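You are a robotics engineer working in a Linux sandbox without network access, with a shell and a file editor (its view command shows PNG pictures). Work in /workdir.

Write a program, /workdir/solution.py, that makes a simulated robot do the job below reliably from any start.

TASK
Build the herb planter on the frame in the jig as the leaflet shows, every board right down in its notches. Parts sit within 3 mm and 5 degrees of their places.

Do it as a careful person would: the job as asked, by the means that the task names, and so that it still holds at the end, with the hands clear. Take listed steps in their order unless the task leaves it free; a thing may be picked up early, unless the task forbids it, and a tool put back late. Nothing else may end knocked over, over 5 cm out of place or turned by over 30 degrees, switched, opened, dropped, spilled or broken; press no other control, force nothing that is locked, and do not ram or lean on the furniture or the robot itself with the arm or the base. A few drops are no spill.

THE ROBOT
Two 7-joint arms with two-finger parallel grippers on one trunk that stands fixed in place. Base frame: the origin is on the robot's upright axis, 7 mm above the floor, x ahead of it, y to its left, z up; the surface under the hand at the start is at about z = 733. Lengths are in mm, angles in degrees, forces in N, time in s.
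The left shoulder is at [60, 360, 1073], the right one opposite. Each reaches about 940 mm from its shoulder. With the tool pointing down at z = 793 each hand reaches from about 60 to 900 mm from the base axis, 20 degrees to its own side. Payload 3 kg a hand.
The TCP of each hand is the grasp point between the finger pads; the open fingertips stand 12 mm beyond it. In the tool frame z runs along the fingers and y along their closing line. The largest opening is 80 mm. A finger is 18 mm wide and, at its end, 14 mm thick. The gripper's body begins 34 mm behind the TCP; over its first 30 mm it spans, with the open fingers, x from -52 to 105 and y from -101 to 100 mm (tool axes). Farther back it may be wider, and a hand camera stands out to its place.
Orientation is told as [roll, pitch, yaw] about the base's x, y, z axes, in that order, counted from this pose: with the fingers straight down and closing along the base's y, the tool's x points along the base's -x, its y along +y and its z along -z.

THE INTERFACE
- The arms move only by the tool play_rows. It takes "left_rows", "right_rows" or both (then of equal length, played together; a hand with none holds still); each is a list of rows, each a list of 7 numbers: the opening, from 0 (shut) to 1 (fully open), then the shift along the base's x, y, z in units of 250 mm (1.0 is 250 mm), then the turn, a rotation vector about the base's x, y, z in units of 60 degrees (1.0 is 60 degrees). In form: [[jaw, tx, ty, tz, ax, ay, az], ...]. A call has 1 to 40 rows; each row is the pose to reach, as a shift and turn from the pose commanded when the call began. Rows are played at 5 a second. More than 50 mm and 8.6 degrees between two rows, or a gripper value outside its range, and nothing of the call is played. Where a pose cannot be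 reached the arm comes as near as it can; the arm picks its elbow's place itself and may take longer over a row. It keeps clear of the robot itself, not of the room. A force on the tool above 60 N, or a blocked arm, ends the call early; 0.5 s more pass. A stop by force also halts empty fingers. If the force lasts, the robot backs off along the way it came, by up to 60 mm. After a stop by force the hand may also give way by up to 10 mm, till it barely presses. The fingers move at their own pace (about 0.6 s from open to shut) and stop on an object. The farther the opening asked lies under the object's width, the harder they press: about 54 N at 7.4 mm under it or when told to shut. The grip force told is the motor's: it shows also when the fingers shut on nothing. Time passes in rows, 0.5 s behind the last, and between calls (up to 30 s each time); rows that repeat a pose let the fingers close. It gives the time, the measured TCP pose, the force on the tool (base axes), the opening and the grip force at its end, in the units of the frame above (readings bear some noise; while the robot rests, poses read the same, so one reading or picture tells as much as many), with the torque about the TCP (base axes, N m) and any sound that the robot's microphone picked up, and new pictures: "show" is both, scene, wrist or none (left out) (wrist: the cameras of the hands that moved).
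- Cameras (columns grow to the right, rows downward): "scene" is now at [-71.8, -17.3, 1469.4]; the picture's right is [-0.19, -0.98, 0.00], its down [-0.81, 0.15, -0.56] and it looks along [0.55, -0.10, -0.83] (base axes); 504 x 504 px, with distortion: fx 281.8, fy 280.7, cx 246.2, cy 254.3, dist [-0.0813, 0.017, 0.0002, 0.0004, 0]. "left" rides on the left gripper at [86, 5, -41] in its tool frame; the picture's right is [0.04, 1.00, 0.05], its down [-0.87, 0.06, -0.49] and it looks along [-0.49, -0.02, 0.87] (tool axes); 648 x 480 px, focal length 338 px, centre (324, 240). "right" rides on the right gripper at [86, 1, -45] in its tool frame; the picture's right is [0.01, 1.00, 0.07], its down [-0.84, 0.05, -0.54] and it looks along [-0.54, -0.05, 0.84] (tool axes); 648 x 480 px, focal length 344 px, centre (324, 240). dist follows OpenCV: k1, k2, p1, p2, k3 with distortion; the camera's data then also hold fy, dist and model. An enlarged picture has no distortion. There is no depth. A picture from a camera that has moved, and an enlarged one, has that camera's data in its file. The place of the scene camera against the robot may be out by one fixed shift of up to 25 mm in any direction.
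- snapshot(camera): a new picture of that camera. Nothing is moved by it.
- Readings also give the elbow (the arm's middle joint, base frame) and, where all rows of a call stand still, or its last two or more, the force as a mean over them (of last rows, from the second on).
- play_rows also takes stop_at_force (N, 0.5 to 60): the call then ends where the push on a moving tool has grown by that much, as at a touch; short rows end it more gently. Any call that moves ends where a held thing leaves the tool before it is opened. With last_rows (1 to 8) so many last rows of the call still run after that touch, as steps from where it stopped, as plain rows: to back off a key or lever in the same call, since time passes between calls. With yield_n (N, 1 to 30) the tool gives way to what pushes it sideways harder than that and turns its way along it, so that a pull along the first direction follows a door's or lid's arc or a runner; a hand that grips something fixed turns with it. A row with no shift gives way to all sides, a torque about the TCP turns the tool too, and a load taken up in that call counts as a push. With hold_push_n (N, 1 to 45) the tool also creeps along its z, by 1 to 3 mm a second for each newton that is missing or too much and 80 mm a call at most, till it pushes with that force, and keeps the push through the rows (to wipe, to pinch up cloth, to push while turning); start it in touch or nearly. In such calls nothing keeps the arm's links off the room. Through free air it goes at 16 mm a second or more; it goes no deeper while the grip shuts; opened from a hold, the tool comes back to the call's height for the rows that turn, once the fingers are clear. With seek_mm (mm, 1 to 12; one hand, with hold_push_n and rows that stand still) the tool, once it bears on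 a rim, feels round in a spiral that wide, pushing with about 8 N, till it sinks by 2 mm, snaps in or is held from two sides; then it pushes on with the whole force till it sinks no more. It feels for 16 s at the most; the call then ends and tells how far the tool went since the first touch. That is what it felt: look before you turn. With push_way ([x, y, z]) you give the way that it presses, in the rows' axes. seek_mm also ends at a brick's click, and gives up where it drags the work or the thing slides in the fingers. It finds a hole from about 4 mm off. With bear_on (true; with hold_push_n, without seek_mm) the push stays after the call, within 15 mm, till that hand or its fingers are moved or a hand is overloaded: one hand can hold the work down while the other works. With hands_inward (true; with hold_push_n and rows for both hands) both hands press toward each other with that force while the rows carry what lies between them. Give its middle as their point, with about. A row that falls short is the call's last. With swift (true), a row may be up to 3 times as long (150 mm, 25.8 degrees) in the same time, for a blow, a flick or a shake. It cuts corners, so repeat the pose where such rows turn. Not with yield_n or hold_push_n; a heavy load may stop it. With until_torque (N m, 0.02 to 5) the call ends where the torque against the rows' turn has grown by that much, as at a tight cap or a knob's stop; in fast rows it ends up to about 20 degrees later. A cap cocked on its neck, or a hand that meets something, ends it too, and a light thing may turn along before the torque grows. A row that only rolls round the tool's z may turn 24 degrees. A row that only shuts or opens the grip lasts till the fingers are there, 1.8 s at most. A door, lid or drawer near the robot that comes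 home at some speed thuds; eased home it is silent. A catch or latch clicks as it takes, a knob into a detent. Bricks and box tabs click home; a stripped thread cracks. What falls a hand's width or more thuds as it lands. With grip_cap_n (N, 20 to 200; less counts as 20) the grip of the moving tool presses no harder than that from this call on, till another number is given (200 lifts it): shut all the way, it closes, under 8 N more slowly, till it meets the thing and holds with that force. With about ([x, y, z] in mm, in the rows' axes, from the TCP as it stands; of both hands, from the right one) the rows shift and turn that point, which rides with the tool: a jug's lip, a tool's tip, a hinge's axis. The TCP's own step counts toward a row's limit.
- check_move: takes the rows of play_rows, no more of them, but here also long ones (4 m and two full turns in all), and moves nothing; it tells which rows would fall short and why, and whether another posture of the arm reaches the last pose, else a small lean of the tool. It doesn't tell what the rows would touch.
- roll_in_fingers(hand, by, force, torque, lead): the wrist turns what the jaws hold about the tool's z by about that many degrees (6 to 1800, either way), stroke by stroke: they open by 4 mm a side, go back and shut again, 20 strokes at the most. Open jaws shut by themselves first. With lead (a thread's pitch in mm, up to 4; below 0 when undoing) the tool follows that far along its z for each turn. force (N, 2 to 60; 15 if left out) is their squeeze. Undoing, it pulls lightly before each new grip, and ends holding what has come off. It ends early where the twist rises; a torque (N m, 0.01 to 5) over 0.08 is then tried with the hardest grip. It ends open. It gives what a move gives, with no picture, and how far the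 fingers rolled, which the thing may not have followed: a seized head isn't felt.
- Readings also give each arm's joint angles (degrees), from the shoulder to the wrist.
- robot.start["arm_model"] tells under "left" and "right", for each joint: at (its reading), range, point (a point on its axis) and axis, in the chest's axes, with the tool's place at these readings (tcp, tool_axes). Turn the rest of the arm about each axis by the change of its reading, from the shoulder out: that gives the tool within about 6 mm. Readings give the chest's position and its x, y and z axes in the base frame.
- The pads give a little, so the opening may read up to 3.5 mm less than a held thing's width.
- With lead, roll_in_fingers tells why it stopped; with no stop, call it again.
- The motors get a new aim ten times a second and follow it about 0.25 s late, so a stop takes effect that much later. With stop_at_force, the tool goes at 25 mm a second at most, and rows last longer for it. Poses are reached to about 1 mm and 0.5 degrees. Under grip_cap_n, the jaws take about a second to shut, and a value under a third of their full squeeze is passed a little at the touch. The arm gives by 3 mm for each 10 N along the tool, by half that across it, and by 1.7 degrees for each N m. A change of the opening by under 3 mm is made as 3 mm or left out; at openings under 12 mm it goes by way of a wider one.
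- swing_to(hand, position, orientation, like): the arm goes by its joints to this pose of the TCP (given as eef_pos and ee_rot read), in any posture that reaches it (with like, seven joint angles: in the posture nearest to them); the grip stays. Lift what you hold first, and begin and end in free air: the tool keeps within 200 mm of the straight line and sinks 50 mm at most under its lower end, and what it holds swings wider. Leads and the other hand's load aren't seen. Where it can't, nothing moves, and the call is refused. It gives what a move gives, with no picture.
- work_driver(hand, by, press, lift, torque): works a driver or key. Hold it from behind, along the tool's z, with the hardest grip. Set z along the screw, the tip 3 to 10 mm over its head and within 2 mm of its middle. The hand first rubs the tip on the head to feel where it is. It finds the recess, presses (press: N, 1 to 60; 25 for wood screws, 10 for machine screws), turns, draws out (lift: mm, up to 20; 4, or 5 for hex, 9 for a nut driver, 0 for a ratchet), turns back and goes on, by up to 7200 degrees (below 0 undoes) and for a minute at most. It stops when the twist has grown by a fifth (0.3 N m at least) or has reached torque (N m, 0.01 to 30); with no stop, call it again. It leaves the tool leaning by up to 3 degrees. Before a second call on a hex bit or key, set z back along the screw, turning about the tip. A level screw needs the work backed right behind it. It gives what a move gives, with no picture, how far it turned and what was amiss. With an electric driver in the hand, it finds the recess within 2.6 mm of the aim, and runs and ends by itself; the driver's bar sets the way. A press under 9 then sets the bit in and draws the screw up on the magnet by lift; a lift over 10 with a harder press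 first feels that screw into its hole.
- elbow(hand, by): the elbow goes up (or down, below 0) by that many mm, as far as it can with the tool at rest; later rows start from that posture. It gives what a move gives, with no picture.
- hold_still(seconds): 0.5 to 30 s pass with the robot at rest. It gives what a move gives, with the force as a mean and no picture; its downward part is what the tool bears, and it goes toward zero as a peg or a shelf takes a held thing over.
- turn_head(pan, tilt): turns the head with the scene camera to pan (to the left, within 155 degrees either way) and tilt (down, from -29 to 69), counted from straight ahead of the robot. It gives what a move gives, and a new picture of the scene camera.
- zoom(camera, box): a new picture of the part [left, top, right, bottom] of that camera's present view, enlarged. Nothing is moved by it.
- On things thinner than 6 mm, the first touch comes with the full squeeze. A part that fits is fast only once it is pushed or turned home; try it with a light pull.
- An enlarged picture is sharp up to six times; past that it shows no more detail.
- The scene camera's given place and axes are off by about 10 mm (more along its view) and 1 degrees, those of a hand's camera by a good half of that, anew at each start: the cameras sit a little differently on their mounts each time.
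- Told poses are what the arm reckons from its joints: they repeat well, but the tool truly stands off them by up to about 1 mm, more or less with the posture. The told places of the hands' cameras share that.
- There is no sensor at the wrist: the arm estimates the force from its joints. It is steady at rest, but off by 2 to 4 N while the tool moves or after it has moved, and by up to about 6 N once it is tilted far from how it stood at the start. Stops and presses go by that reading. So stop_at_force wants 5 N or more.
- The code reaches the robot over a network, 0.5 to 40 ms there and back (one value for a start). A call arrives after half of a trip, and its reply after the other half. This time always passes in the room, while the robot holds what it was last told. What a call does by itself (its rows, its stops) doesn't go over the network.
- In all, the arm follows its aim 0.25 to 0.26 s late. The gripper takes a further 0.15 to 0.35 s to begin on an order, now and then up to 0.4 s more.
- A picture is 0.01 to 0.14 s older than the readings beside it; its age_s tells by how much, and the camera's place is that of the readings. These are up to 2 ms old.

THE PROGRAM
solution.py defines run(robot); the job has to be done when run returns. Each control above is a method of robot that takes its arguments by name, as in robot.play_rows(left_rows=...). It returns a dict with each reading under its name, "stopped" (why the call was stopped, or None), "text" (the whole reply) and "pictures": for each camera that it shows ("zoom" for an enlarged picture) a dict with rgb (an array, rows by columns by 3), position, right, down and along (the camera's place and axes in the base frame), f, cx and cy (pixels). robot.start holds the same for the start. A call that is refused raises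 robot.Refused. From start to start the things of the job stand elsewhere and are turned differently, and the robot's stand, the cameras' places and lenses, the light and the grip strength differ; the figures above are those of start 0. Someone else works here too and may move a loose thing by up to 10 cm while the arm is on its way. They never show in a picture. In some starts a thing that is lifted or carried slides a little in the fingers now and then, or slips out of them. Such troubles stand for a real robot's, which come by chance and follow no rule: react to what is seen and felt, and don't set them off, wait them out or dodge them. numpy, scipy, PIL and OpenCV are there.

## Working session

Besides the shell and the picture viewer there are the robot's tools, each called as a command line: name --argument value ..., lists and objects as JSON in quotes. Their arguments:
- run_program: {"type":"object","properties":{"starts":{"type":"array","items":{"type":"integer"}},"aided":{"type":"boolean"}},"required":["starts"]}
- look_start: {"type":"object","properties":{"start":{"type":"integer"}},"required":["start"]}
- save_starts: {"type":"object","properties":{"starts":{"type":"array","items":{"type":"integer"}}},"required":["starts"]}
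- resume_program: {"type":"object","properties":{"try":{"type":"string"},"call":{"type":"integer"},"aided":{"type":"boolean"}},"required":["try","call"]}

Start 0 reads:
time: 0.0
left_eef_pos: [493.1, 157.8, 1008.0]
left_ee_rot: [0.0, 0.0, 0.0]
left_wrist_force: [0.0, 0.0, 0.0]
left_moment: [0.0, 0.0, 0.0]
left_gripper_width: 80.0
left_gripper_force: 0.0
left_joint angles: [19.4, -7.3, 5.6, 136.9, 0.9, 50.3, 24.3]
left_elbow: [97.1, 339.0, 1397.0]
right_eef_pos: [460.3, -227.7, 1044.5]
right_ee_rot: [0.1, 0.0, -0.2]
right_wrist_force: [0.0, 0.0, 0.0]
right_moment: [0.0, 0.0, 0.0]
right_gripper_width: 80.0
right_gripper_force: 0.1
right_joint angles: [11.2, -20.2, 6.8, 144.1, 3.0, 56.0, 16.1]
right_elbow: [27.0, -356.9, 1398.1]
chest position: [0.0, -0.0, 1073.0]
chest axes: [[1.0, 0.0, 0.0], [0.0, 1.0, 0.0], [0.0, 0.0, 1.0]]
head pan, tilt: [-10.7, 55.8]
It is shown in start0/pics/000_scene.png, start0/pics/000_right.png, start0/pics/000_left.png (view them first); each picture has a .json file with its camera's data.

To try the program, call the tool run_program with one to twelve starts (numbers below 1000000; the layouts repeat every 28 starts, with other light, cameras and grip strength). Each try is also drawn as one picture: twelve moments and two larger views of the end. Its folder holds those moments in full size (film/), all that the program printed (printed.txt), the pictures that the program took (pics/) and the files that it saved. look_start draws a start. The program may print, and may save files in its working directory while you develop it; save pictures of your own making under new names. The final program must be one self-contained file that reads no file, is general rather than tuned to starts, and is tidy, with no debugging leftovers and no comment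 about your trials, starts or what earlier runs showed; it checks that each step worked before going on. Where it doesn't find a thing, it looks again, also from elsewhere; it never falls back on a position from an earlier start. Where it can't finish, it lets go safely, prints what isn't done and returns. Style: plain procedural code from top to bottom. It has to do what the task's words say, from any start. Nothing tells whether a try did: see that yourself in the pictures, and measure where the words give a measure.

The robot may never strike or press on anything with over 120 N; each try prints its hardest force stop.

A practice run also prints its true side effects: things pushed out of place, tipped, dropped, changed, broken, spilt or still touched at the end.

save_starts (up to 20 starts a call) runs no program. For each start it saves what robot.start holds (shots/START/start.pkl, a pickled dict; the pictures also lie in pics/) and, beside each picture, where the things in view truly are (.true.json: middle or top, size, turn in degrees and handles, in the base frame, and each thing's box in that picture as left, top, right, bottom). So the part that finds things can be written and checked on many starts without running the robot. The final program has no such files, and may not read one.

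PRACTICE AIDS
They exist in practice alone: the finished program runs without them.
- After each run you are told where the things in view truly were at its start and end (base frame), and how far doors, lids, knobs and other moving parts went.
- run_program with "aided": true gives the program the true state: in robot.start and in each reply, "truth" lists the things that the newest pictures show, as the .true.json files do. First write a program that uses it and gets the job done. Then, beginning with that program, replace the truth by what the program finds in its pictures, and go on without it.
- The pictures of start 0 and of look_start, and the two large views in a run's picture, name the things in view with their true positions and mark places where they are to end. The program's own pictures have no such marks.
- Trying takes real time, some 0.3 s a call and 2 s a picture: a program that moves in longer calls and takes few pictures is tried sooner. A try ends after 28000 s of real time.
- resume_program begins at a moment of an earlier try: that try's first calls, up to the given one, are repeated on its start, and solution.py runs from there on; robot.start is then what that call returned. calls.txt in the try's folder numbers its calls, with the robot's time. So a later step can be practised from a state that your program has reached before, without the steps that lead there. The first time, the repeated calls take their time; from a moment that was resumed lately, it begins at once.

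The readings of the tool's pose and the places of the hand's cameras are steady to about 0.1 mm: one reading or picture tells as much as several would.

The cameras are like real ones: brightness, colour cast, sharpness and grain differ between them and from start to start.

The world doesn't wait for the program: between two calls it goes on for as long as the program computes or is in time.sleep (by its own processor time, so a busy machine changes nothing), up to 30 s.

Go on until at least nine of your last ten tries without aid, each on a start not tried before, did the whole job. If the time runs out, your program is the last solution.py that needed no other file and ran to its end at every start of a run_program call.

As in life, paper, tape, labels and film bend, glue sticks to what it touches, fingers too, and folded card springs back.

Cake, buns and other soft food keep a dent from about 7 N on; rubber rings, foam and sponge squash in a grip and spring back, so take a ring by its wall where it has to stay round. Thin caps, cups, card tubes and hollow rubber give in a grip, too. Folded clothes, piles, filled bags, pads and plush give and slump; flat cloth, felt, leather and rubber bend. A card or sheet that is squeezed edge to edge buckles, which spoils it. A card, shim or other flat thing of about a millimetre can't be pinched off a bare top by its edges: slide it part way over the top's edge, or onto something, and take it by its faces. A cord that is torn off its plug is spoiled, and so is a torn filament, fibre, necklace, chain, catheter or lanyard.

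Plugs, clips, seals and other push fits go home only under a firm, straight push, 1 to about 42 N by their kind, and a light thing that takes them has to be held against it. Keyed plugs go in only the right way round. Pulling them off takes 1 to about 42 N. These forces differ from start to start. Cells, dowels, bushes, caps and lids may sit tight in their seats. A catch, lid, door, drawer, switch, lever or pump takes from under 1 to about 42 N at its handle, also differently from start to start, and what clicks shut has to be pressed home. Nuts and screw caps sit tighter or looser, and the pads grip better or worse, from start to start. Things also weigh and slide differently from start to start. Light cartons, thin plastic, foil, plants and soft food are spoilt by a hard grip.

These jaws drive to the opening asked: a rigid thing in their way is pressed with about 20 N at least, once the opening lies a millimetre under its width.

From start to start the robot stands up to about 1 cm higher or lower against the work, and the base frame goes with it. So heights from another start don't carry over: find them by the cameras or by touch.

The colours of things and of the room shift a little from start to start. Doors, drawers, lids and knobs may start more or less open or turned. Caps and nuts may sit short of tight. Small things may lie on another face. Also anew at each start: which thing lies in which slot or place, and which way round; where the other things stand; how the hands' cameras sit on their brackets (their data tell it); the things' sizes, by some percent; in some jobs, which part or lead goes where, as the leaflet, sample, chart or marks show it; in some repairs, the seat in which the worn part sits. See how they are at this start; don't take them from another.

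```bash
cd /workdir; ls -laR . | head -50; cat start0/pics/*.json
```

```text
.:
total 16
drwxr-xr-x  4 agent agent 4096 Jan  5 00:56 .
drwxr-xr-x 22 root  root  4096 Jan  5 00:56 ..
drwxr-xr-x  2 agent agent 4096 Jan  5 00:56 pics
drwxr-xr-x  3 agent agent 4096 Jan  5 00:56 start0

./pics:
total 8
drwxr-xr-x 2 agent agent 4096 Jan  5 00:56 .
drwxr-xr-x 4 agent agent 4096 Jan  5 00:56 ..

./start0:
total 12
drwxr-xr-x 3 agent agent 4096 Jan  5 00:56 .
drwxr-xr-x 4 agent agent 4096 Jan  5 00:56 ..
drwxr-xr-x 2 agent agent 4096 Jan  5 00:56 pics

./start0/pics:
total 1276
drwxr-xr-x 2 agent agent   4096 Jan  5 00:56 .
drwxr-xr-x 3 agent agent   4096 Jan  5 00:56 ..
-rw-r--r-- 1 agent agent    198 Jan  1  1970 000_left.json
-rw-r--r-- 1 agent agent 419001 Jan  1  1970 000_left.png
-rw-r--r-- 1 agent agent    199 Jan  1  1970 000_right.json
-rw-r--r-- 1 agent agent 492117 Jan  1  1970 000_right.png
-rw-r--r-- 1 agent agent    274 Jan  1  1970 000_scene.json
-rw-r--r-- 1 agent agent 367511 Jan  1  1970 000_scene.png
{"position": [407.4, 162.0, 1049.6], "right": [-0.0422, 0.9978, -0.0508], "down": [0.8714, 0.0616, 0.4868], "along": [0.4888, -0.0237, -0.8721], "f": 338.0, "cx": 324.0, "cy": 240.0, "age_s": 0.038}{"position": [374.8, -224.7, 1089.4], "right": [-0.0093, 0.9976, -0.0674], "down": [0.8411, 0.0443, 0.5391], "along": [0.5408, -0.0517, -0.8395], "f": 343.7, "cx": 324.0, "cy": 240.0, "age_s": 0.035}{"position": [-71.8, -17.3, 1469.4], "right": [-0.1855, -0.9826, 0.0], "down": [-0.8131, 0.1535, -0.5615], "along": [0.5518, -0.1042, -0.8275], "f": 281.8, "cx": 246.2, "cy": 254.3, "fy": 280.7, "dist": [-0.0813, 0.017, 0.0002, 0.0004, 0], "model": "radial", "age_s": 0.029}
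```

View /workdir/start0/pics/000_scene.png

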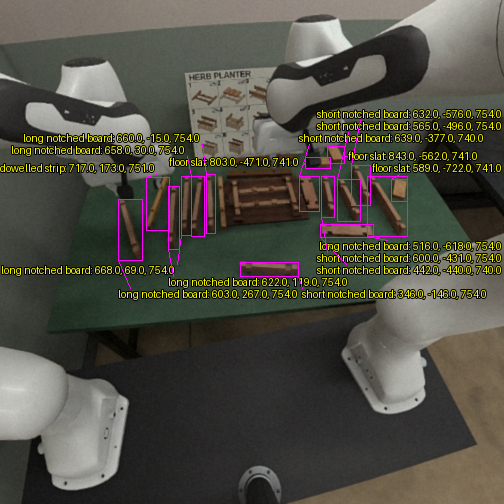

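View /workdir/start0/pics/000_right.png

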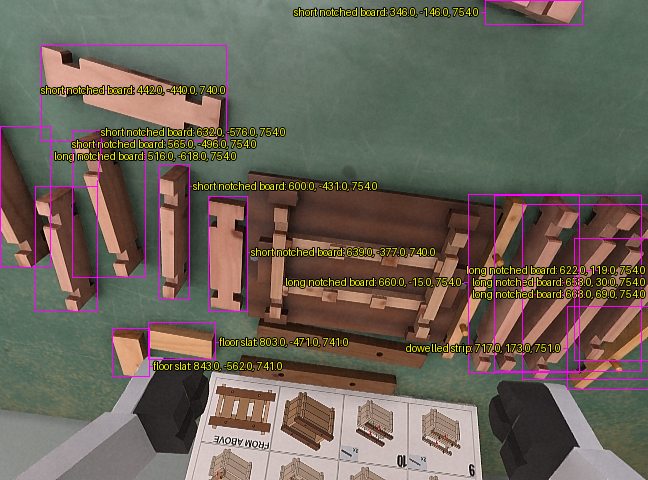

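View /workdir/start0/pics/000_left.png

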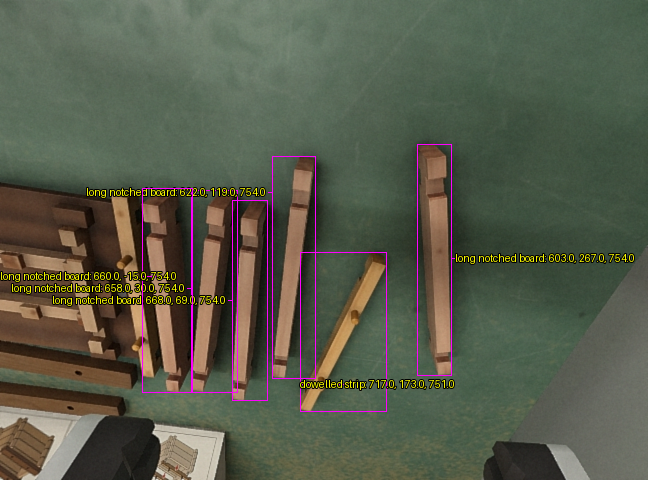

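save_starts --starts '[0,1,2,3,4,5,6,7,8,9,10,11,12,13,14,15,16,17,18,19]'

```text
shots/0: start.pkl, pics/000_scene.true.json, pics/000_right.true.json, pics/000_left.true.json
shots/1: start.pkl, pics/000_scene.true.json, pics/000_right.true.json, pics/000_left.true.json
shots/2: start.pkl, pics/000_scene.true.json, pics/000_right.true.json, pics/000_left.true.json
shots/3: start.pkl, pics/000_scene.true.json, pics/000_right.true.json, pics/000_left.true.json
shots/4: start.pkl, pics/000_scene.true.json, pics/000_right.true.json, pics/000_left.true.json
shots/5: start.pkl, pics/000_scene.true.json, pics/000_right.true.json, pics/000_left.true.json
shots/6: start.pkl, pics/000_scene.true.json, pics/000_right.true.json, pics/000_left.true.json
shots/7: start.pkl, pics/000_scene.true.json, pics/000_right.true.json, pics/000_left.true.json
shots/8: start.pkl, pics/000_scene.true.json, pics/000_right.true.json, pics/000_left.true.json
shots/9: start.pkl, pics/000_scene.true.json, pics/000_right.true.json, pics/000_left.true.json
shots/10: start.pkl, pics/000_scene.true.json, pics/000_right.true.json, pics/000_left.true.json
shots/11: start.pkl, pics/000_scene.true.json, pics/000_right.true.json, pics/000_left.true.json
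shots/12: start.pkl, pics/000_scene.true.json, pics/000_right.true.json, pics/000_left.true.json
shots/13: start.pkl, pics/000_scene.true.json, pics/000_right.true.json, pics/000_left.true.json
shots/14: start.pkl, pics/000_scene.true.json, pics/000_right.true.json, pics/000_left.true.json
shots/15: start.pkl, pics/000_scene.true.json, pics/000_right.true.json, pics/000_left.true.json
shots/16: start.pkl, pics/000_scene.true.json, pics/000_right.true.json, pics/000_left.true.json
shots/17: start.pkl, pics/000_scene.true.json, pics/000_right.true.json, pics/000_left.true.json
shots/18: start.pkl, pics/000_scene.true.json, pics/000_right.true.json, pics/000_left.true.json
shots/19: start.pkl, pics/000_scene.true.json, pics/000_right.true.json, pics/000_left.true.json
```

```bash
cd /workdir; ls -R shots | head -30; cat shots/0/pics/*scene*.true.json; nproc; free -g; python3 -c "import cv2, scipy, numpy; print(cv2.__version__, scipy.__version__, numpy.__version__)"; pip list 2>/dev/null
```

```text
shots:
0
1
10
11
12
13
14
15
16
17
18
19
2
3
4
5
6
7
8
9

shots/0:
pics
start.pkl

shots/0/pics:
000_left.json
000_left.png
000_left.true.json
{"time_s": 0.0, "things": [{"name": "floor slat", "centre": [843.0, -562.0, 741.0], "size": [97.0, 42.0, 17.0], "yaw": -6.0, "tilt": 0, "foot_top_z": [733.0, 750.0], "box": [327, 146, 344, 163]}, {"name": "floor slat", "centre": [803.0, -471.0, 741.0], "size": [97.0, 42.0, 17.0], "yaw": -100.0, "tilt": 0, "foot_top_z": [733.0, 750.0], "box": [305, 157, 330, 168]}, {"name": "floor slat", "centre": [589.0, -722.0, 741.0], "size": [97.0, 42.0, 17.0], "yaw": -35.0, "tilt": 0, "foot_top_z": [733.0, 750.0], "box": [391, 179, 407, 201]}, {"name": "long notched board", "centre": [516.0, -618.0, 754.0], "size": [253.0, 15.0, 42.0], "yaw": 177.0,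 "tilt": 0, "foot_top_z": [733.0, 774.0], "box": [367, 176, 407, 236]}, {"name": "long notched board", "centre": [658.0, 30.0, 754.0], "size": [253.0, 15.0, 42.0], "yaw": -12.0, "tilt": 0, "foot_top_z": [733.0, 774.0], "box": [191, 176, 204, 236]}, {"name": "short notched board", "centre": [639.0, -377.0, 740.0], "size": [169.0, 15.0, 42.0], "yaw": -9.0, "tilt": 90, "foot_top_z": [733.0, 748.0], "box": [299, 176, 319, 211]}, {"name": "short notched board", "centre": [600.0, -431.0, 754.0], "size": [169.0, 15.0, 42.0], "yaw": -13.0, "tilt": 0, "foot_top_z": [733.0, 774.0], "box": [321, 176, 334, 217]}, {"name": "long notched board", "centre": [668.0, 69.0, 754.0], "size": [253.0, 15.0, 42.0], "yaw": -7.0, "tilt": 0, "foot_top_z": [733.0, 774.0], "box": [181, 176, 191, 235]}, {"name": "long notched board", "centre": [622.0, 119.0, 754.0], "size": [253.0, 15.0, 42.0], "yaw": -6.0, "tilt": 0, "foot_top_z": [733.0, 774.0], "box": [168, 186, 179, 249]}, {"name": "short notched board", "centre": [442.0, -440.0, 740.0], "size": [169.0, 15.0, 42.0], "yaw": 75.0, "tilt": 90, "foot_top_z": [733.0, 748.0], "box": [320, 224, 373, 237]}, {"name": "short notched board", "centre": [565.0, -496.0, 754.0], "size": [169.0, 15.0, 42.0], "yaw": -3.0, "tilt": 0, "foot_top_z": [733.0, 774.0], "box": [337, 179, 360, 221]}, {"name": "long notched board", "centre": [660.0, -15.0, 754.0], "size": [253.0, 15.0, 42.0], "yaw": -5.0, "tilt": 0, "foot_top_z": [733.0, 774.0], "box": [206, 174, 215, 233]}, {"name": "long notched board", "centre": [603.0, 267.0, 754.0], "size": [253.0, 15.0, 42.0], "yaw": -167.0, "tilt": 0, "foot_top_z": [733.0, 774.0], "box": [118, 199, 142, 260]}, {"name": "short notched board", "centre": [632.0, -576.0, 754.0], "size": [169.0, 15.0, 42.0], "yaw": -10.0, "tilt": 0, "foot_top_z":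 [733.0, 774.0], "box": [351, 165, 370, 205]}, {"name": "short notched board", "centre": [346.0, -146.0, 754.0], "size": [169.0, 15.0, 42.0], "yaw": 74.0, "tilt": 0, "foot_top_z": [733.0, 774.0], "box": [240, 262, 298, 276]}, {"name": "dowelled strip", "centre": [717.0, 173.0, 751.0], "size": [253.0, 15.0, 36.0], "yaw": 163.0, "tilt": 0, "foot_top_z": [733.0, 769.0], "box": [146, 177, 169, 230]}]}2
               total        used        free      shared  buff/cache   available
Mem:               3           0           3           0           0           3
Swap:              0           0           0
4.12.0 1.16.1 2.3.5
```

```bash
cd /workdir; python3 -c "
import json,pickle,collections
for s in range(20):
    d={}
    for c in ['scene','left','right']:
        t=json.load(open(f'shots/{s}/pics/000_{c}.true.json'))
        for k in t:
            if k not in('things','time_s'): print(k,t[k])
        for th in t['things']:
            d[(th['name'],tuple(th['centre']))]=th
    print('START',s,len(d))
    if s<6:
      for k in sorted(d):
        th=d[k]; print('  ',{a:b for a,b in th.items() if a!='box'})
p=pickle.load(open('shots/0/start.pkl','rb'))
for k,v in p.items():
    if k!='pictures': print(k,v)
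print({k:{a:(b if a!='rgb' else b.shape) for a,b in v.items()} for k,v in p['pictures'].items()})
"; python3 --version; which gcc g++ cc
```

```text
START 0 16
   {'name': 'dowelled strip', 'centre': [717.0, 173.0, 751.0], 'size': [253.0, 15.0, 36.0], 'yaw': 163.0, 'tilt': 0, 'foot_top_z': [733.0, 769.0]}
   {'name': 'floor slat', 'centre': [589.0, -722.0, 741.0], 'size': [97.0, 42.0, 17.0], 'yaw': -35.0, 'tilt': 0, 'foot_top_z': [733.0, 750.0]}
   {'name': 'floor slat', 'centre': [803.0, -471.0, 741.0], 'size': [97.0, 42.0, 17.0], 'yaw': -100.0, 'tilt': 0, 'foot_top_z': [733.0, 750.0]}
   {'name': 'floor slat', 'centre': [843.0, -562.0, 741.0], 'size': [97.0, 42.0, 17.0], 'yaw': -6.0, 'tilt': 0, 'foot_top_z': [733.0, 750.0]}
   {'name': 'long notched board', 'centre': [516.0, -618.0, 754.0], 'size': [253.0, 15.0, 42.0], 'yaw': 177.0, 'tilt': 0, 'foot_top_z': [733.0, 774.0]}
   {'name': 'long notched board', 'centre': [603.0, 267.0, 754.0], 'size': [253.0, 15.0, 42.0], 'yaw': -167.0, 'tilt': 0, 'foot_top_z': [733.0, 774.0]}
   {'name': 'long notched board', 'centre': [622.0, 119.0, 754.0], 'size': [253.0, 15.0, 42.0], 'yaw': -6.0, 'tilt': 0, 'foot_top_z': [733.0, 774.0]}
   {'name': 'long notched board', 'centre': [658.0, 30.0, 754.0], 'size': [253.0, 15.0, 42.0], 'yaw': -12.0, 'tilt': 0, 'foot_top_z': [733.0, 774.0]}
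   {'name': 'long notched board', 'centre': [660.0, -15.0, 754.0], 'size': [253.0, 15.0, 42.0], 'yaw': -5.0, 'tilt': 0, 'foot_top_z': [733.0, 774.0]}
   {'name': 'long notched board', 'centre': [668.0, 69.0, 754.0], 'size': [253.0, 15.0, 42.0], 'yaw': -7.0, 'tilt': 0, 'foot_top_z': [733.0, 774.0]}
   {'name': 'short notched board', 'centre': [346.0, -146.0, 754.0], 'size': [169.0, 15.0, 42.0], 'yaw': 74.0, 'tilt': 0, 'foot_top_z': [733.0, 774.0]}
   {'name': 'short notched board', 'centre': [442.0, -440.0, 740.0], 'size': [169.0, 15.0, 42.0], 'yaw': 75.0, 'tilt': 90, 'foot_top_z': [733.0, 748.0]}
   {'name': 'short notched board', 'centre': [565.0, -496.0, 754.0], 'size': [169.0, 15.0, 42.0], 'yaw': -3.0, 'tilt': 0, 'foot_top_z': [733.0, 774.0]}
   {'name': 'short notched board', 'centre': [600.0, -431.0, 754.0], 'size': [169.0, 15.0, 42.0], 'yaw': -13.0, 'tilt': 0, 'foot_top_z': [733.0, 774.0]}
   {'name': 'short notched board', 'centre': [632.0, -576.0, 754.0], 'size': [169.0, 15.0, 42.0], 'yaw': -10.0, 'tilt': 0, 'foot_top_z': [733.0, 774.0]}
   {'name': 'short notched board', 'centre': [639.0, -377.0, 740.0], 'size': [169.0, 15.0, 42.0], 'yaw': -9.0, 'tilt': 90, 'foot_top_z': [733.0, 748.0]}
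START 1 16
   {'name': 'dowelled strip', 'centre': [590.0, -625.0, 749.0], 'size': [258.0, 15.0, 37.0], 'yaw': -169.0, 'tilt': 0, 'foot_top_z': [731.0, 768.0]}
   {'name': 'floor slat', 'centre': [582.0, -744.0, 739.0], 'size': [99.0, 43.0, 17.0], 'yaw': -50.0, 'tilt': 0, 'foot_top_z': [731.0, 748.0]}
   {'name': 'floor slat', 'centre': [799.0, -589.0, 739.0], 'size': [99.0, 43.0, 17.0], 'yaw': -146.0, 'tilt': 0, 'foot_top_z': [731.0, 748.0]}
   {'name': 'floor slat', 'centre': [799.0, -443.0, 739.0], 'size': [99.0, 43.0, 17.0], 'yaw': -6.0, 'tilt': 0, 'foot_top_z': [731.0, 748.0]}
   {'name': 'long notched board', 'centre': [388.0, -170.0, 752.0], 'size': [258.0, 15.0, 42.0], 'yaw': -166.0, 'tilt': 0, 'foot_top_z': [731.0, 773.0]}
   {'name': 'long notched board', 'centre': [400.0, -398.0, 752.0], 'size': [258.0, 15.0, 42.0], 'yaw': -107.0, 'tilt': 0, 'foot_top_z': [731.0, 773.0]}
   {'name': 'long notched board', 'centre': [589.0, -32.0, 752.0], 'size': [258.0, 15.0, 42.0], 'yaw': 6.0, 'tilt': 0, 'foot_top_z': [731.0, 773.0]}
   {'name': 'long notched board', 'centre': [596.0, -578.0, 752.0], 'size': [258.0, 15.0, 42.0], 'yaw': -171.0, 'tilt': 0, 'foot_top_z': [731.0, 773.0]}
   {'name': 'long notched board', 'centre': [629.0, -361.0, 752.0], 'size': [258.0, 15.0, 42.0], 'yaw': 177.0, 'tilt': 0, 'foot_top_z': [731.0, 773.0]}
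   {'name': 'long notched board', 'centre': [653.0, 173.0, 752.0], 'size': [258.0, 15.0, 42.0], 'yaw': 178.0, 'tilt': 0, 'foot_top_z': [731.0, 773.0]}
   {'name': 'short notched board', 'centre': [538.0, -520.0, 738.0], 'size': [172.0, 15.0, 42.0], 'yaw': 1.0, 'tilt': 90, 'foot_top_z': [731.0, 746.0]}
   {'name': 'short notched board', 'centre': [573.0, 129.0, 752.0], 'size': [172.0, 15.0, 42.0], 'yaw': 177.0, 'tilt': 0, 'foot_top_z': [731.0, 773.0]}
   {'name': 'short notched board', 'centre': [620.0, -463.0, 752.0], 'size': [172.0, 15.0, 42.0], 'yaw': 7.0, 'tilt': 0, 'foot_top_z': [731.0, 773.0]}
   {'name': 'short notched board', 'centre': [629.0, -413.0, 752.0], 'size': [172.0, 15.0, 42.0], 'yaw': 9.0, 'tilt': 0, 'foot_top_z': [731.0, 773.0]}
   {'name': 'short notched board', 'centre': [648.0, 88.0, 752.0], 'size': [172.0, 15.0, 42.0], 'yaw': 174.0, 'tilt': 0, 'foot_top_z': [731.0, 773.0]}
   {'name': 'short notched board', 'centre': [656.0, 13.0, 752.0], 'size': [172.0, 15.0, 42.0], 'yaw': -170.0, 'tilt': 0, 'foot_top_z': [731.0, 773.0]}
START 2 16
   {'name': 'dowelled strip', 'centre': [486.0, 26.0, 753.0], 'size': [232.0, 14.0, 33.0], 'yaw': -79.0, 'tilt': 0, 'foot_top_z': [737.0, 770.0]}
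   {'name': 'floor slat', 'centre': [804.0, -421.0, 744.0], 'size': [89.0, 39.0, 15.0], 'yaw': -118.0, 'tilt': 0, 'foot_top_z': [737.0, 752.0]}
   {'name': 'floor slat', 'centre': [807.0, -558.0, 744.0], 'size': [89.0, 39.0, 15.0], 'yaw': 50.0, 'tilt': 0, 'foot_top_z': [737.0, 752.0]}
   {'name': 'floor slat', 'centre': [909.0, -483.0, 744.0], 'size': [89.0, 39.0, 15.0], 'yaw': 115.0, 'tilt': 0, 'foot_top_z': [737.0, 752.0]}
   {'name': 'long notched board', 'centre': [470.0, -349.0, 756.0], 'size': [232.0, 14.0, 38.0], 'yaw': 40.0, 'tilt': 0, 'foot_top_z': [737.0, 775.0]}
   {'name': 'long notched board', 'centre': [559.0, -605.0, 756.0], 'size': [232.0, 14.0, 38.0], 'yaw': 3.0, 'tilt': 0, 'foot_top_z': [737.0, 775.0]}
   {'name': 'long notched board', 'centre': [691.0, 101.0, 756.0], 'size': [232.0, 14.0, 38.0], 'yaw': 14.0, 'tilt': 0, 'foot_top_z': [737.0, 775.0]}
   {'name': 'long notched board', 'centre': [699.0, 263.0, 743.0], 'size': [232.0, 14.0, 38.0], 'yaw': -173.0, 'tilt': 90, 'foot_top_z': [737.0, 750.0]}
   {'name': 'long notched board', 'centre': [709.0, -43.0, 756.0], 'size': [232.0, 14.0, 38.0], 'yaw': -1.0, 'tilt': 0, 'foot_top_z': [737.0, 775.0]}
   {'name': 'long notched board', 'centre': [729.0, 11.0, 756.0], 'size': [232.0, 14.0, 38.0], 'yaw': -8.0, 'tilt': 0, 'foot_top_z': [737.0, 775.0]}
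   {'name': 'short notched board', 'centre': [643.0, -474.0, 756.0], 'size': [154.0, 14.0, 38.0], 'yaw': 16.0, 'tilt': 0, 'foot_top_z': [737.0, 775.0]}
   {'name': 'short notched board', 'centre': [651.0, -549.0, 756.0], 'size': [154.0, 14.0, 38.0], 'yaw': 3.0, 'tilt': 0, 'foot_top_z': [737.0, 775.0]}
   {'name': 'short notched board', 'centre': [661.0, -514.0, 756.0], 'size': [154.0, 14.0, 38.0], 'yaw': 5.0, 'tilt': 0, 'foot_top_z': [737.0, 775.0]}
   {'name': 'short notched board', 'centre': [674.0, -423.0, 756.0], 'size': [154.0, 14.0, 38.0], 'yaw': 3.0, 'tilt': 0, 'foot_top_z': [737.0, 775.0]}
   {'name': 'short notched board', 'centre': [742.0, 182.0, 756.0], 'size': [154.0, 14.0, 38.0], 'yaw': 5.0, 'tilt': 0, 'foot_top_z': [737.0, 775.0]}
   {'name': 'short notched board', 'centre': [755.0, -694.0, 743.0], 'size': [154.0, 14.0, 38.0], 'yaw': 57.0, 'tilt': 90, 'foot_top_z': [737.0, 750.0]}
START 3 16
   {'name': 'dowelled strip', 'centre': [670.0, 264.0, 751.0], 'size': [231.0, 13.0, 33.0], 'yaw': -176.0, 'tilt': 0, 'foot_top_z': [734.0, 767.0]}
   {'name': 'floor slat', 'centre': [665.0, -648.0, 742.0], 'size': [89.0, 39.0, 15.0], 'yaw': -112.0, 'tilt': 0, 'foot_top_z': [734.0, 749.0]}
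   {'name': 'floor slat', 'centre': [845.0, -493.0, 742.0], 'size': [89.0, 39.0, 15.0], 'yaw': 58.0, 'tilt': 0, 'foot_top_z': [734.0, 749.0]}
   {'name': 'floor slat', 'centre': [903.0, -361.0, 742.0], 'size': [89.0, 39.0, 15.0], 'yaw': 89.0, 'tilt': 0, 'foot_top_z': [734.0, 749.0]}
   {'name': 'long notched board', 'centre': [524.0, -152.0, 753.0], 'size': [231.0, 13.0, 38.0], 'yaw': 93.0, 'tilt': 0, 'foot_top_z': [734.0, 772.0]}
   {'name': 'long notched board', 'centre': [584.0, 305.0, 741.0], 'size': [231.0, 13.0, 38.0], 'yaw': 6.0, 'tilt': 90, 'foot_top_z': [734.0, 747.0]}
   {'name': 'long notched board', 'centre': [614.0, 45.0, 753.0], 'size': [231.0, 13.0, 38.0], 'yaw': -170.0, 'tilt': 0, 'foot_top_z': [734.0, 772.0]}
   {'name': 'long notched board', 'centre': [649.0, -496.0, 753.0], 'size': [231.0, 13.0, 38.0], 'yaw': -174.0, 'tilt': 0, 'foot_top_z': [734.0, 772.0]}
   {'name': 'long notched board', 'centre': [665.0, 210.0, 753.0], 'size': [231.0, 13.0, 38.0], 'yaw': -2.0, 'tilt': 0, 'foot_top_z': [734.0, 772.0]}
   {'name': 'long notched board', 'centre': [768.0, 123.0, 753.0], 'size': [231.0, 13.0, 38.0], 'yaw': -9.0, 'tilt': 0, 'foot_top_z': [734.0, 772.0]}
   {'name': 'short notched board', 'centre': [548.0, -370.0, 753.0], 'size': [154.0, 13.0, 38.0], 'yaw': 13.0, 'tilt': 0, 'foot_top_z': [734.0, 772.0]}
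   {'name': 'short notched board', 'centre': [557.0, -451.0, 753.0], 'size': [154.0, 13.0, 38.0], 'yaw': 8.0, 'tilt': 0, 'foot_top_z': [734.0, 772.0]}
   {'name': 'short notched board', 'centre': [608.0, -317.0, 753.0], 'size': [154.0, 13.0, 38.0], 'yaw': 7.0, 'tilt': 0, 'foot_top_z': [734.0, 772.0]}
   {'name': 'short notched board', 'centre': [631.0, -270.0, 753.0], 'size': [154.0, 13.0, 38.0], 'yaw': -3.0, 'tilt': 0, 'foot_top_z': [734.0, 772.0]}
   {'name': 'short notched board', 'centre': [654.0, 84.0, 753.0], 'size': [154.0, 13.0, 38.0], 'yaw': -172.0, 'tilt': 0, 'foot_top_z': [734.0, 772.0]}
   {'name': 'short notched board', 'centre': [774.0, -372.0, 753.0], 'size': [154.0, 13.0, 38.0], 'yaw': 21.0, 'tilt': 0, 'foot_top_z': [734.0, 772.0]}
START 4 16
   {'name': 'dowelled strip', 'centre': [551.0, -25.0, 764.0], 'size': [232.0, 14.0, 33.0], 'yaw': -177.0, 'tilt': 0, 'foot_top_z': [747.0, 780.0]}
   {'name': 'floor slat', 'centre': [777.0, -501.0, 755.0], 'size': [89.0, 39.0, 15.0], 'yaw': -111.0, 'tilt': 0, 'foot_top_z': [747.0, 763.0]}
   {'name': 'floor slat', 'centre': [858.0, -385.0, 755.0], 'size': [89.0, 39.0, 15.0], 'yaw': 36.0, 'tilt': 0, 'foot_top_z': [747.0, 763.0]}
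   {'name': 'floor slat', 'centre': [860.0, -667.0, 755.0], 'size': [89.0, 39.0, 15.0], 'yaw': -45.0, 'tilt': 0, 'foot_top_z': [747.0, 763.0]}
   {'name': 'long notched board', 'centre': [599.0, -435.0, 766.0], 'size': [232.0, 14.0, 38.0], 'yaw': -17.0, 'tilt': 0, 'foot_top_z': [747.0, 785.0]}
   {'name': 'long notched board', 'centre': [757.0, 137.0, 754.0], 'size': [232.0, 14.0, 38.0], 'yaw': 162.0, 'tilt': 90, 'foot_top_z': [747.0, 761.0]}
   {'name': 'long notched board', 'centre': [761.0, 0.0, 766.0], 'size': [232.0, 14.0, 38.0], 'yaw': -13.0, 'tilt': 0, 'foot_top_z': [747.0, 785.0]}
   {'name': 'long notched board', 'centre': [785.0, 81.0, 766.0], 'size': [232.0, 14.0, 38.0], 'yaw': -13.0, 'tilt': 0, 'foot_top_z': [747.0, 785.0]}
   {'name': 'long notched board', 'centre': [825.0, 178.0, 754.0], 'size': [232.0, 14.0, 38.0], 'yaw': 167.0, 'tilt': 90, 'foot_top_z': [747.0, 761.0]}
   {'name': 'long notched board', 'centre': [911.0, 309.0, 754.0], 'size': [232.0, 14.0, 38.0], 'yaw': 111.0, 'tilt': 90, 'foot_top_z': [747.0, 761.0]}
   {'name': 'short notched board', 'centre': [486.0, -219.0, 766.0], 'size': [154.0, 14.0, 38.0], 'yaw': 123.0, 'tilt': 0, 'foot_top_z': [747.0, 785.0]}
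   {'name': 'short notched board', 'centre': [612.0, -486.0, 766.0], 'size': [154.0, 14.0, 38.0], 'yaw': -11.0, 'tilt': 0, 'foot_top_z': [747.0, 785.0]}
   {'name': 'short notched board', 'centre': [628.0, -548.0, 754.0], 'size': [154.0, 14.0, 38.0], 'yaw': -11.0, 'tilt': 90, 'foot_top_z': [747.0, 761.0]}
   {'name': 'short notched board', 'centre': [645.0, -401.0, 766.0], 'size': [154.0, 14.0, 38.0], 'yaw': -7.0, 'tilt': 0, 'foot_top_z': [747.0, 785.0]}
   {'name': 'short notched board', 'centre': [692.0, -712.0, 754.0], 'size': [154.0, 14.0, 38.0], 'yaw': 1.0, 'tilt': 90, 'foot_top_z': [747.0, 761.0]}
   {'name': 'short notched board', 'centre': [769.0, 42.0, 766.0], 'size': [154.0, 14.0, 38.0], 'yaw': -16.0, 'tilt': 0, 'foot_top_z': [747.0, 785.0]}
START 5 16
   {'name': 'dowelled strip', 'centre': [667.0, 127.0, 759.0], 'size': [237.0, 14.0, 34.0], 'yaw': -23.0, 'tilt': 0, 'foot_top_z': [742.0, 776.0]}
   {'name': 'floor slat', 'centre': [728.0, -549.0, 750.0], 'size': [91.0, 39.0, 16.0], 'yaw': -95.0, 'tilt': 0, 'foot_top_z': [742.0, 758.0]}
   {'name': 'floor slat', 'centre': [806.0, -358.0, 750.0], 'size': [91.0, 39.0, 16.0], 'yaw': 104.0, 'tilt': 0, 'foot_top_z': [742.0, 758.0]}
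   {'name': 'floor slat', 'centre': [897.0, -469.0, 750.0], 'size': [91.0, 39.0, 16.0], 'yaw': 85.0, 'tilt': 0, 'foot_top_z': [742.0, 758.0]}
   {'name': 'long notched board', 'centre': [481.0, -9.0, 761.0], 'size': [237.0, 14.0, 39.0], 'yaw': 93.0, 'tilt': 0, 'foot_top_z': [742.0, 781.0]}
   {'name': 'long notched board', 'centre': [532.0, -467.0, 761.0], 'size': [237.0, 14.0, 39.0], 'yaw': 165.0, 'tilt': 0, 'foot_top_z': [742.0, 781.0]}
   {'name': 'long notched board', 'centre': [572.0, -333.0, 761.0], 'size': [237.0, 14.0, 39.0], 'yaw': 171.0, 'tilt': 0, 'foot_top_z': [742.0, 781.0]}
   {'name': 'long notched board', 'centre': [696.0, 59.0, 761.0], 'size': [237.0, 14.0, 39.0], 'yaw': -15.0, 'tilt': 0, 'foot_top_z': [742.0, 781.0]}
   {'name': 'long notched board', 'centre': [708.0, 176.0, 761.0], 'size': [237.0, 14.0, 39.0], 'yaw': -7.0, 'tilt': 0, 'foot_top_z': [742.0, 781.0]}
   {'name': 'long notched board', 'centre': [739.0, 376.0, 749.0], 'size': [237.0, 14.0, 39.0], 'yaw': 154.0, 'tilt': 90, 'foot_top_z': [742.0, 756.0]}
   {'name': 'short notched board', 'centre': [370.0, -253.0, 761.0], 'size': [158.0, 14.0, 39.0], 'yaw': -23.0, 'tilt': 0, 'foot_top_z': [742.0, 781.0]}
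   {'name': 'short notched board', 'centre': [466.0, -573.0, 749.0], 'size': [158.0, 14.0, 39.0], 'yaw': 149.0, 'tilt': 90, 'foot_top_z': [742.0, 756.0]}
   {'name': 'short notched board', 'centre': [577.0, -413.0, 761.0], 'size': [158.0, 14.0, 39.0], 'yaw': -16.0, 'tilt': 0, 'foot_top_z': [742.0, 781.0]}
   {'name': 'short notched board', 'centre': [681.0, -281.0, 761.0], 'size': [158.0, 14.0, 39.0], 'yaw': -12.0, 'tilt': 0, 'foot_top_z': [742.0, 781.0]}
   {'name': 'short notched board', 'centre': [715.0, 211.0, 761.0], 'size': [158.0, 14.0, 39.0], 'yaw': 178.0, 'tilt': 0, 'foot_top_z': [742.0, 781.0]}
   {'name': 'short notched board', 'centre': [733.0, 267.0, 761.0], 'size': [158.0, 14.0, 39.0], 'yaw': 175.0, 'tilt': 0, 'foot_top_z': [742.0, 781.0]}
START 6 16
START 7 16
START 8 16
START 9 16
START 10 16
START 11 16
START 12 16
START 13 16
START 14 16
START 15 16
START 16 16
START 17 16
START 18 16
START 19 16
stopped None
text time: 0.0
left_eef_pos: [493.1, 157.8, 1008.0]
left_ee_rot: [0.0, 0.0, 0.0]
left_wrist_force: [0.0, 0.0, 0.0]
left_moment: [0.0, 0.0, 0.0]
left_gripper_width: 80.0
left_gripper_force: 0.0
left_joint angles: [19.4, -7.3, 5.6, 136.9, 0.9, 50.3, 24.3]
left_elbow: [97.1, 339.0, 1397.0]
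right_eef_pos: [460.3, -227.7, 1044.5]
right_ee_rot: [0.1, 0.0, -0.2]
right_wrist_force: [0.0, 0.0, 0.0]
right_moment: [0.0, 0.0, 0.0]
right_gripper_width: 80.0
right_gripper_force: 0.1
right_joint angles: [11.2, -20.2, 6.8, 144.1, 3.0, 56.0, 16.1]
right_elbow: [27.0, -356.9, 1398.1]
chest position: [0.0, -0.0, 1073.0]
chest axes: [[1.0, 0.0, 0.0], [0.0, 1.0, 0.0], [0.0, 0.0, 1.0]]
head pan, tilt: [-10.7, 55.8]
time 0.0
left_eef_pos [493.1, 157.8, 1008.0]
left_ee_rot [0.0, 0.0, 0.0]
left_wrist_force [0.0, 0.0, 0.0]
left_moment [0.0, 0.0, 0.0]
left_gripper_width 80.0
left_gripper_force 0.0
left_joint angles [19.4, -7.3, 5.6, 136.9, 0.9, 50.3, 24.3]
left_elbow [97.1, 339.0, 1397.0]
right_eef_pos [460.3, -227.7, 1044.5]
right_ee_rot [0.1, 0.0, -0.2]
right_wrist_force [0.0, 0.0, 0.0]
right_moment [0.0, 0.0, 0.0]
right_gripper_width 80.0
right_gripper_force 0.1
right_joint angles [11.2, -20.2, 6.8, 144.1, 3.0, 56.0, 16.1]
right_elbow [27.0, -356.9, 1398.1]
chest position [0.0, -0.0, 1073.0]
chest axes [[1.0, 0.0, 0.0], [0.0, 1.0, 0.0], [0.0, 0.0, 1.0]]
head pan, tilt [-10.7, 55.8]
arm_model {'left': {'at': [19.37, -7.26, 5.6, 136.95, 0.92, 50.29, 24.33], 'range': [[-164.0, 164.0], [-99.0, 99.0], [-164.0, 164.0], [6.0, 174.0], [-164.0, 164.0], [-33.0, 179.0], [-209.0, 119.0]], 'point': [[60.0, 360.0, 0.0], [60.0, 360.0, 0.0], [22.3, 373.2, 313.5], [96.5, 338.6, 323.8], [413.1, 194.0, 141.9], [413.1, 194.0, 141.9], [493.3, 157.7, 34.9]], 'axis': [[0.0, 0.0, -1.0], [0.3317, 0.9434, 0.0], [0.1192, -0.0419, -0.992], [0.4214, 0.9068, 0.0123], [-0.7008, 0.317, 0.639], [0.4121, 0.9111, 0.0], [0.0002, -0.0001, 1.0]], 'slides': [False, False, False, False, False, False, False], 'tcp': [493.2, 157.7, -65.1], 'tool_axes': [[-1.0, 0.0002, 0.0002], [0.0002, 1.0, 0.0001], [-0.0002, 0.0001,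 -1.0]]}, 'right': {'at': [11.17, -20.17, 6.83, 144.05, 2.96, 56.0, 16.09], 'range': [[-164.0, 164.0], [-99.0, 99.0], [-164.0, 164.0], [6.0, 174.0], [-164.0, 164.0], [-33.0, 179.0], [-209.0, 119.0]], 'point': [[60.0, -360.0, 0.0], [60.0, -360.0, 0.0], [-46.9, -381.1, 296.6], [26.6, -356.6, 324.9], [375.8, -252.2, 178.6], [375.8, -252.2, 178.6], [460.4, -227.8, 71.6]], 'axis': [[0.0, 0.0, 1.0], [-0.1937, 0.9811, 0.0], [-0.3383, -0.0668, 0.9386], [-0.3019, 0.9524, -0.041], [0.7971, 0.2286, -0.5589], [-0.2746, 0.9616, 0.0018], [-0.0002, 0.0018, -1.0]], 'slides': [False, False, False, False, False, False, False], 'tcp': [460.4, -227.6, -28.4], 'tool_axes': [[-1.0, 0.0027, 0.0002], [0.0027, 1.0, 0.0018], [-0.0002, 0.0018, -1.0]]}}
{'scene': {'position': array([ -71.8,  -17.3, 1469.4]), 'right': array([-0.1855, -0.9826,  0.    ]), 'down': array([-0.8131,  0.1535, -0.5615]), 'along': array([ 0.5518, -0.1042, -0.8275]), 'f': 281.8, 'cx': 246.2, 'cy': 254.3, 'fy': 280.7, 'dist': array([-0.0813,  0.017 ,  0.0002,  0.0004,  0.    ]), 'model': 'radial', 'age_s': 0.029, 'rgb': (504, 504, 3)}, 'right': {'position': array([ 374.8, -224.7, 1089.4]), 'right': array([-0.0093,  0.9976, -0.0674]), 'down': array([0.8411, 0.0443, 0.5391]), 'along': array([ 0.5408, -0.0517, -0.8395]), 'f': 343.7, 'cx': 324.0, 'cy': 240.0, 'age_s': 0.035, 'rgb': (480, 648, 3)}, 'left': {'position': array([ 407.4,  162. , 1049.6]), 'right': array([-0.0422,  0.9978, -0.0508]), 'down': array([0.8714, 0.0616, 0.4868]), 'along': array([ 0.4888, -0.0237, -0.8721]), 'f': 338.0, 'cx': 324.0, 'cy': 240.0, 'age_s': 0.038, 'rgb': (480, 648, 3)}}
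Python 3.13.15which: no gcc in (/usr/local/sbin:/usr/local/bin:/usr/sbin:/usr/bin:/sbin:/bin)
which: no g++ in (/usr/local/sbin:/usr/local/bin:/usr/sbin:/usr/bin:/sbin:/bin)
which: no cc in (/usr/local/sbin:/usr/local/bin:/usr/sbin:/usr/bin:/sbin:/bin)
```

```bash
cd /workdir; python3 -c "
from PIL import Image
for j in range(2):
  W=Image.new('RGB',(2000,1250))
  for i in range(10):
    im=Image.open(f'shots/{i+10*j}/pics/000_scene.png').crop((0,50,504,365)).resize((666,416),Image.LANCZOS)
    if i<9: W.paste(im,((i%3)*666,(i//3)*416))
  W.save(f'pics/m{j}.png')
"
```

```text
(no output)
```

View /workdir/pics/m0.png

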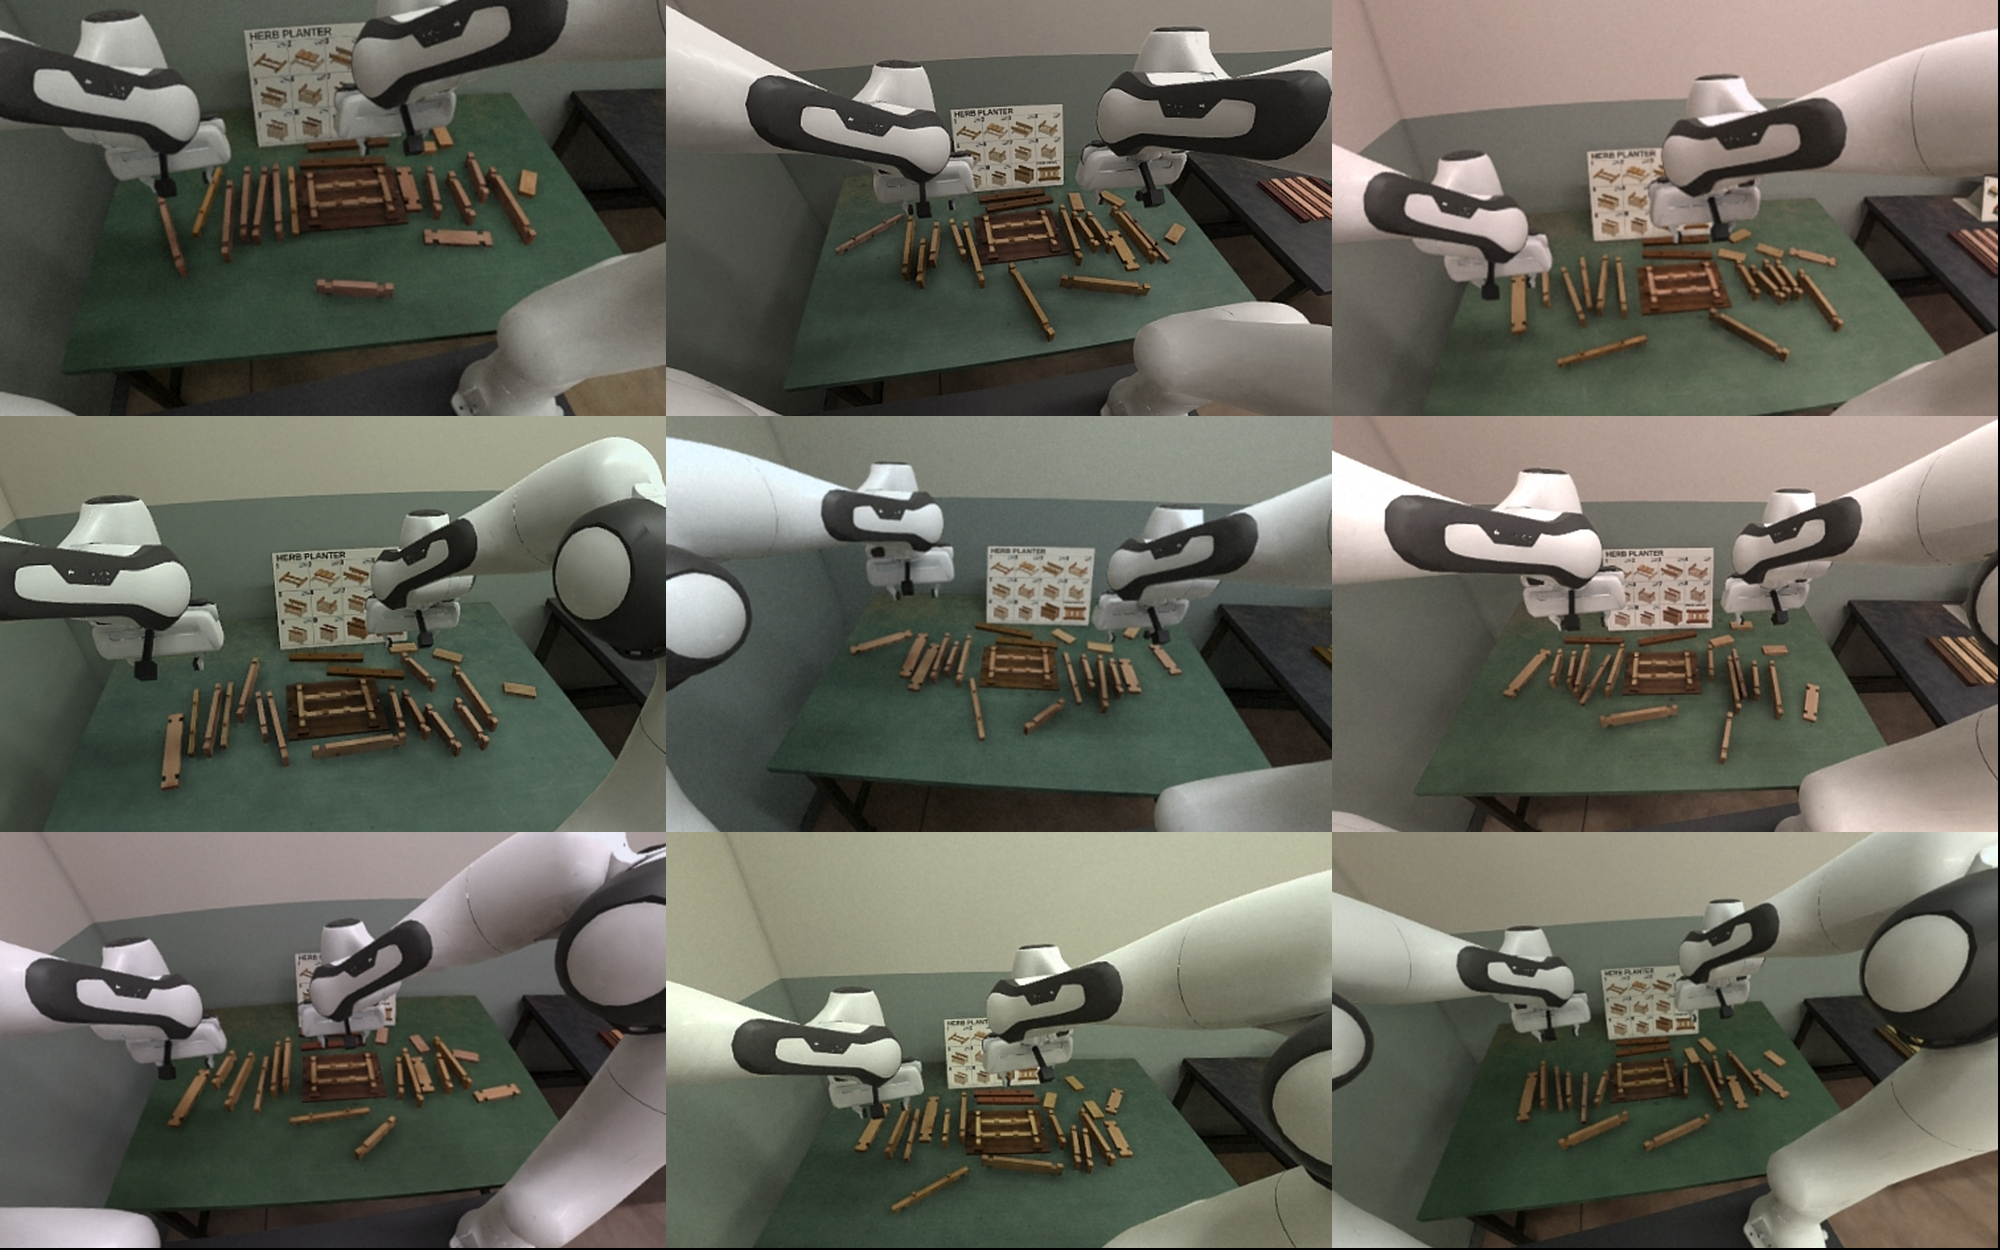

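```bash
cd /workdir; cat > solution.py <<'EOF'
import numpy as np, pickle
from PIL import Image
def run(robot):
    def save(r,n,k):
        Image.fromarray(r['pictures'][k]['rgb']).save(n+'.png')
        print(n,{a:(b if a!='rgb' else b.shape) for a,b in r['pictures'][k].items()})
        if 'truth' in r: print(r['truth'])
    print(dir(robot))
    r=robot.swing_to(hand='left',position=[400,400,1050],orientation=[0,0,0])
    r=robot.swing_to(hand='right',position=[620,-215,900],orientation=[0,25,0])
    print(r['text'])
    save(robot.snapshot(camera='right'),'jig','right')
    save(robot.zoom(camera='right',box=[162,120,486,360]),'jigz','zoom')
    r=robot.swing_to(hand='right',position=[760,-230,980],orientation=[0,-35,0])
    print(r['text'])
    save(robot.snapshot(camera='right'),'leaf','right')
    r=robot.swing_to(hand='right',position=[400,-600,1050],orientation=[0,0,0])
    save(robot.snapshot(camera='scene'),'sc','scene')
    save(robot.zoom(camera='scene',box=[180,55,320,170]),'scz','zoom')
    save(robot.zoom(camera='scene',box=[180,65,250,125]),'scz1','zoom')
EOF
```

```text
(no output)
```

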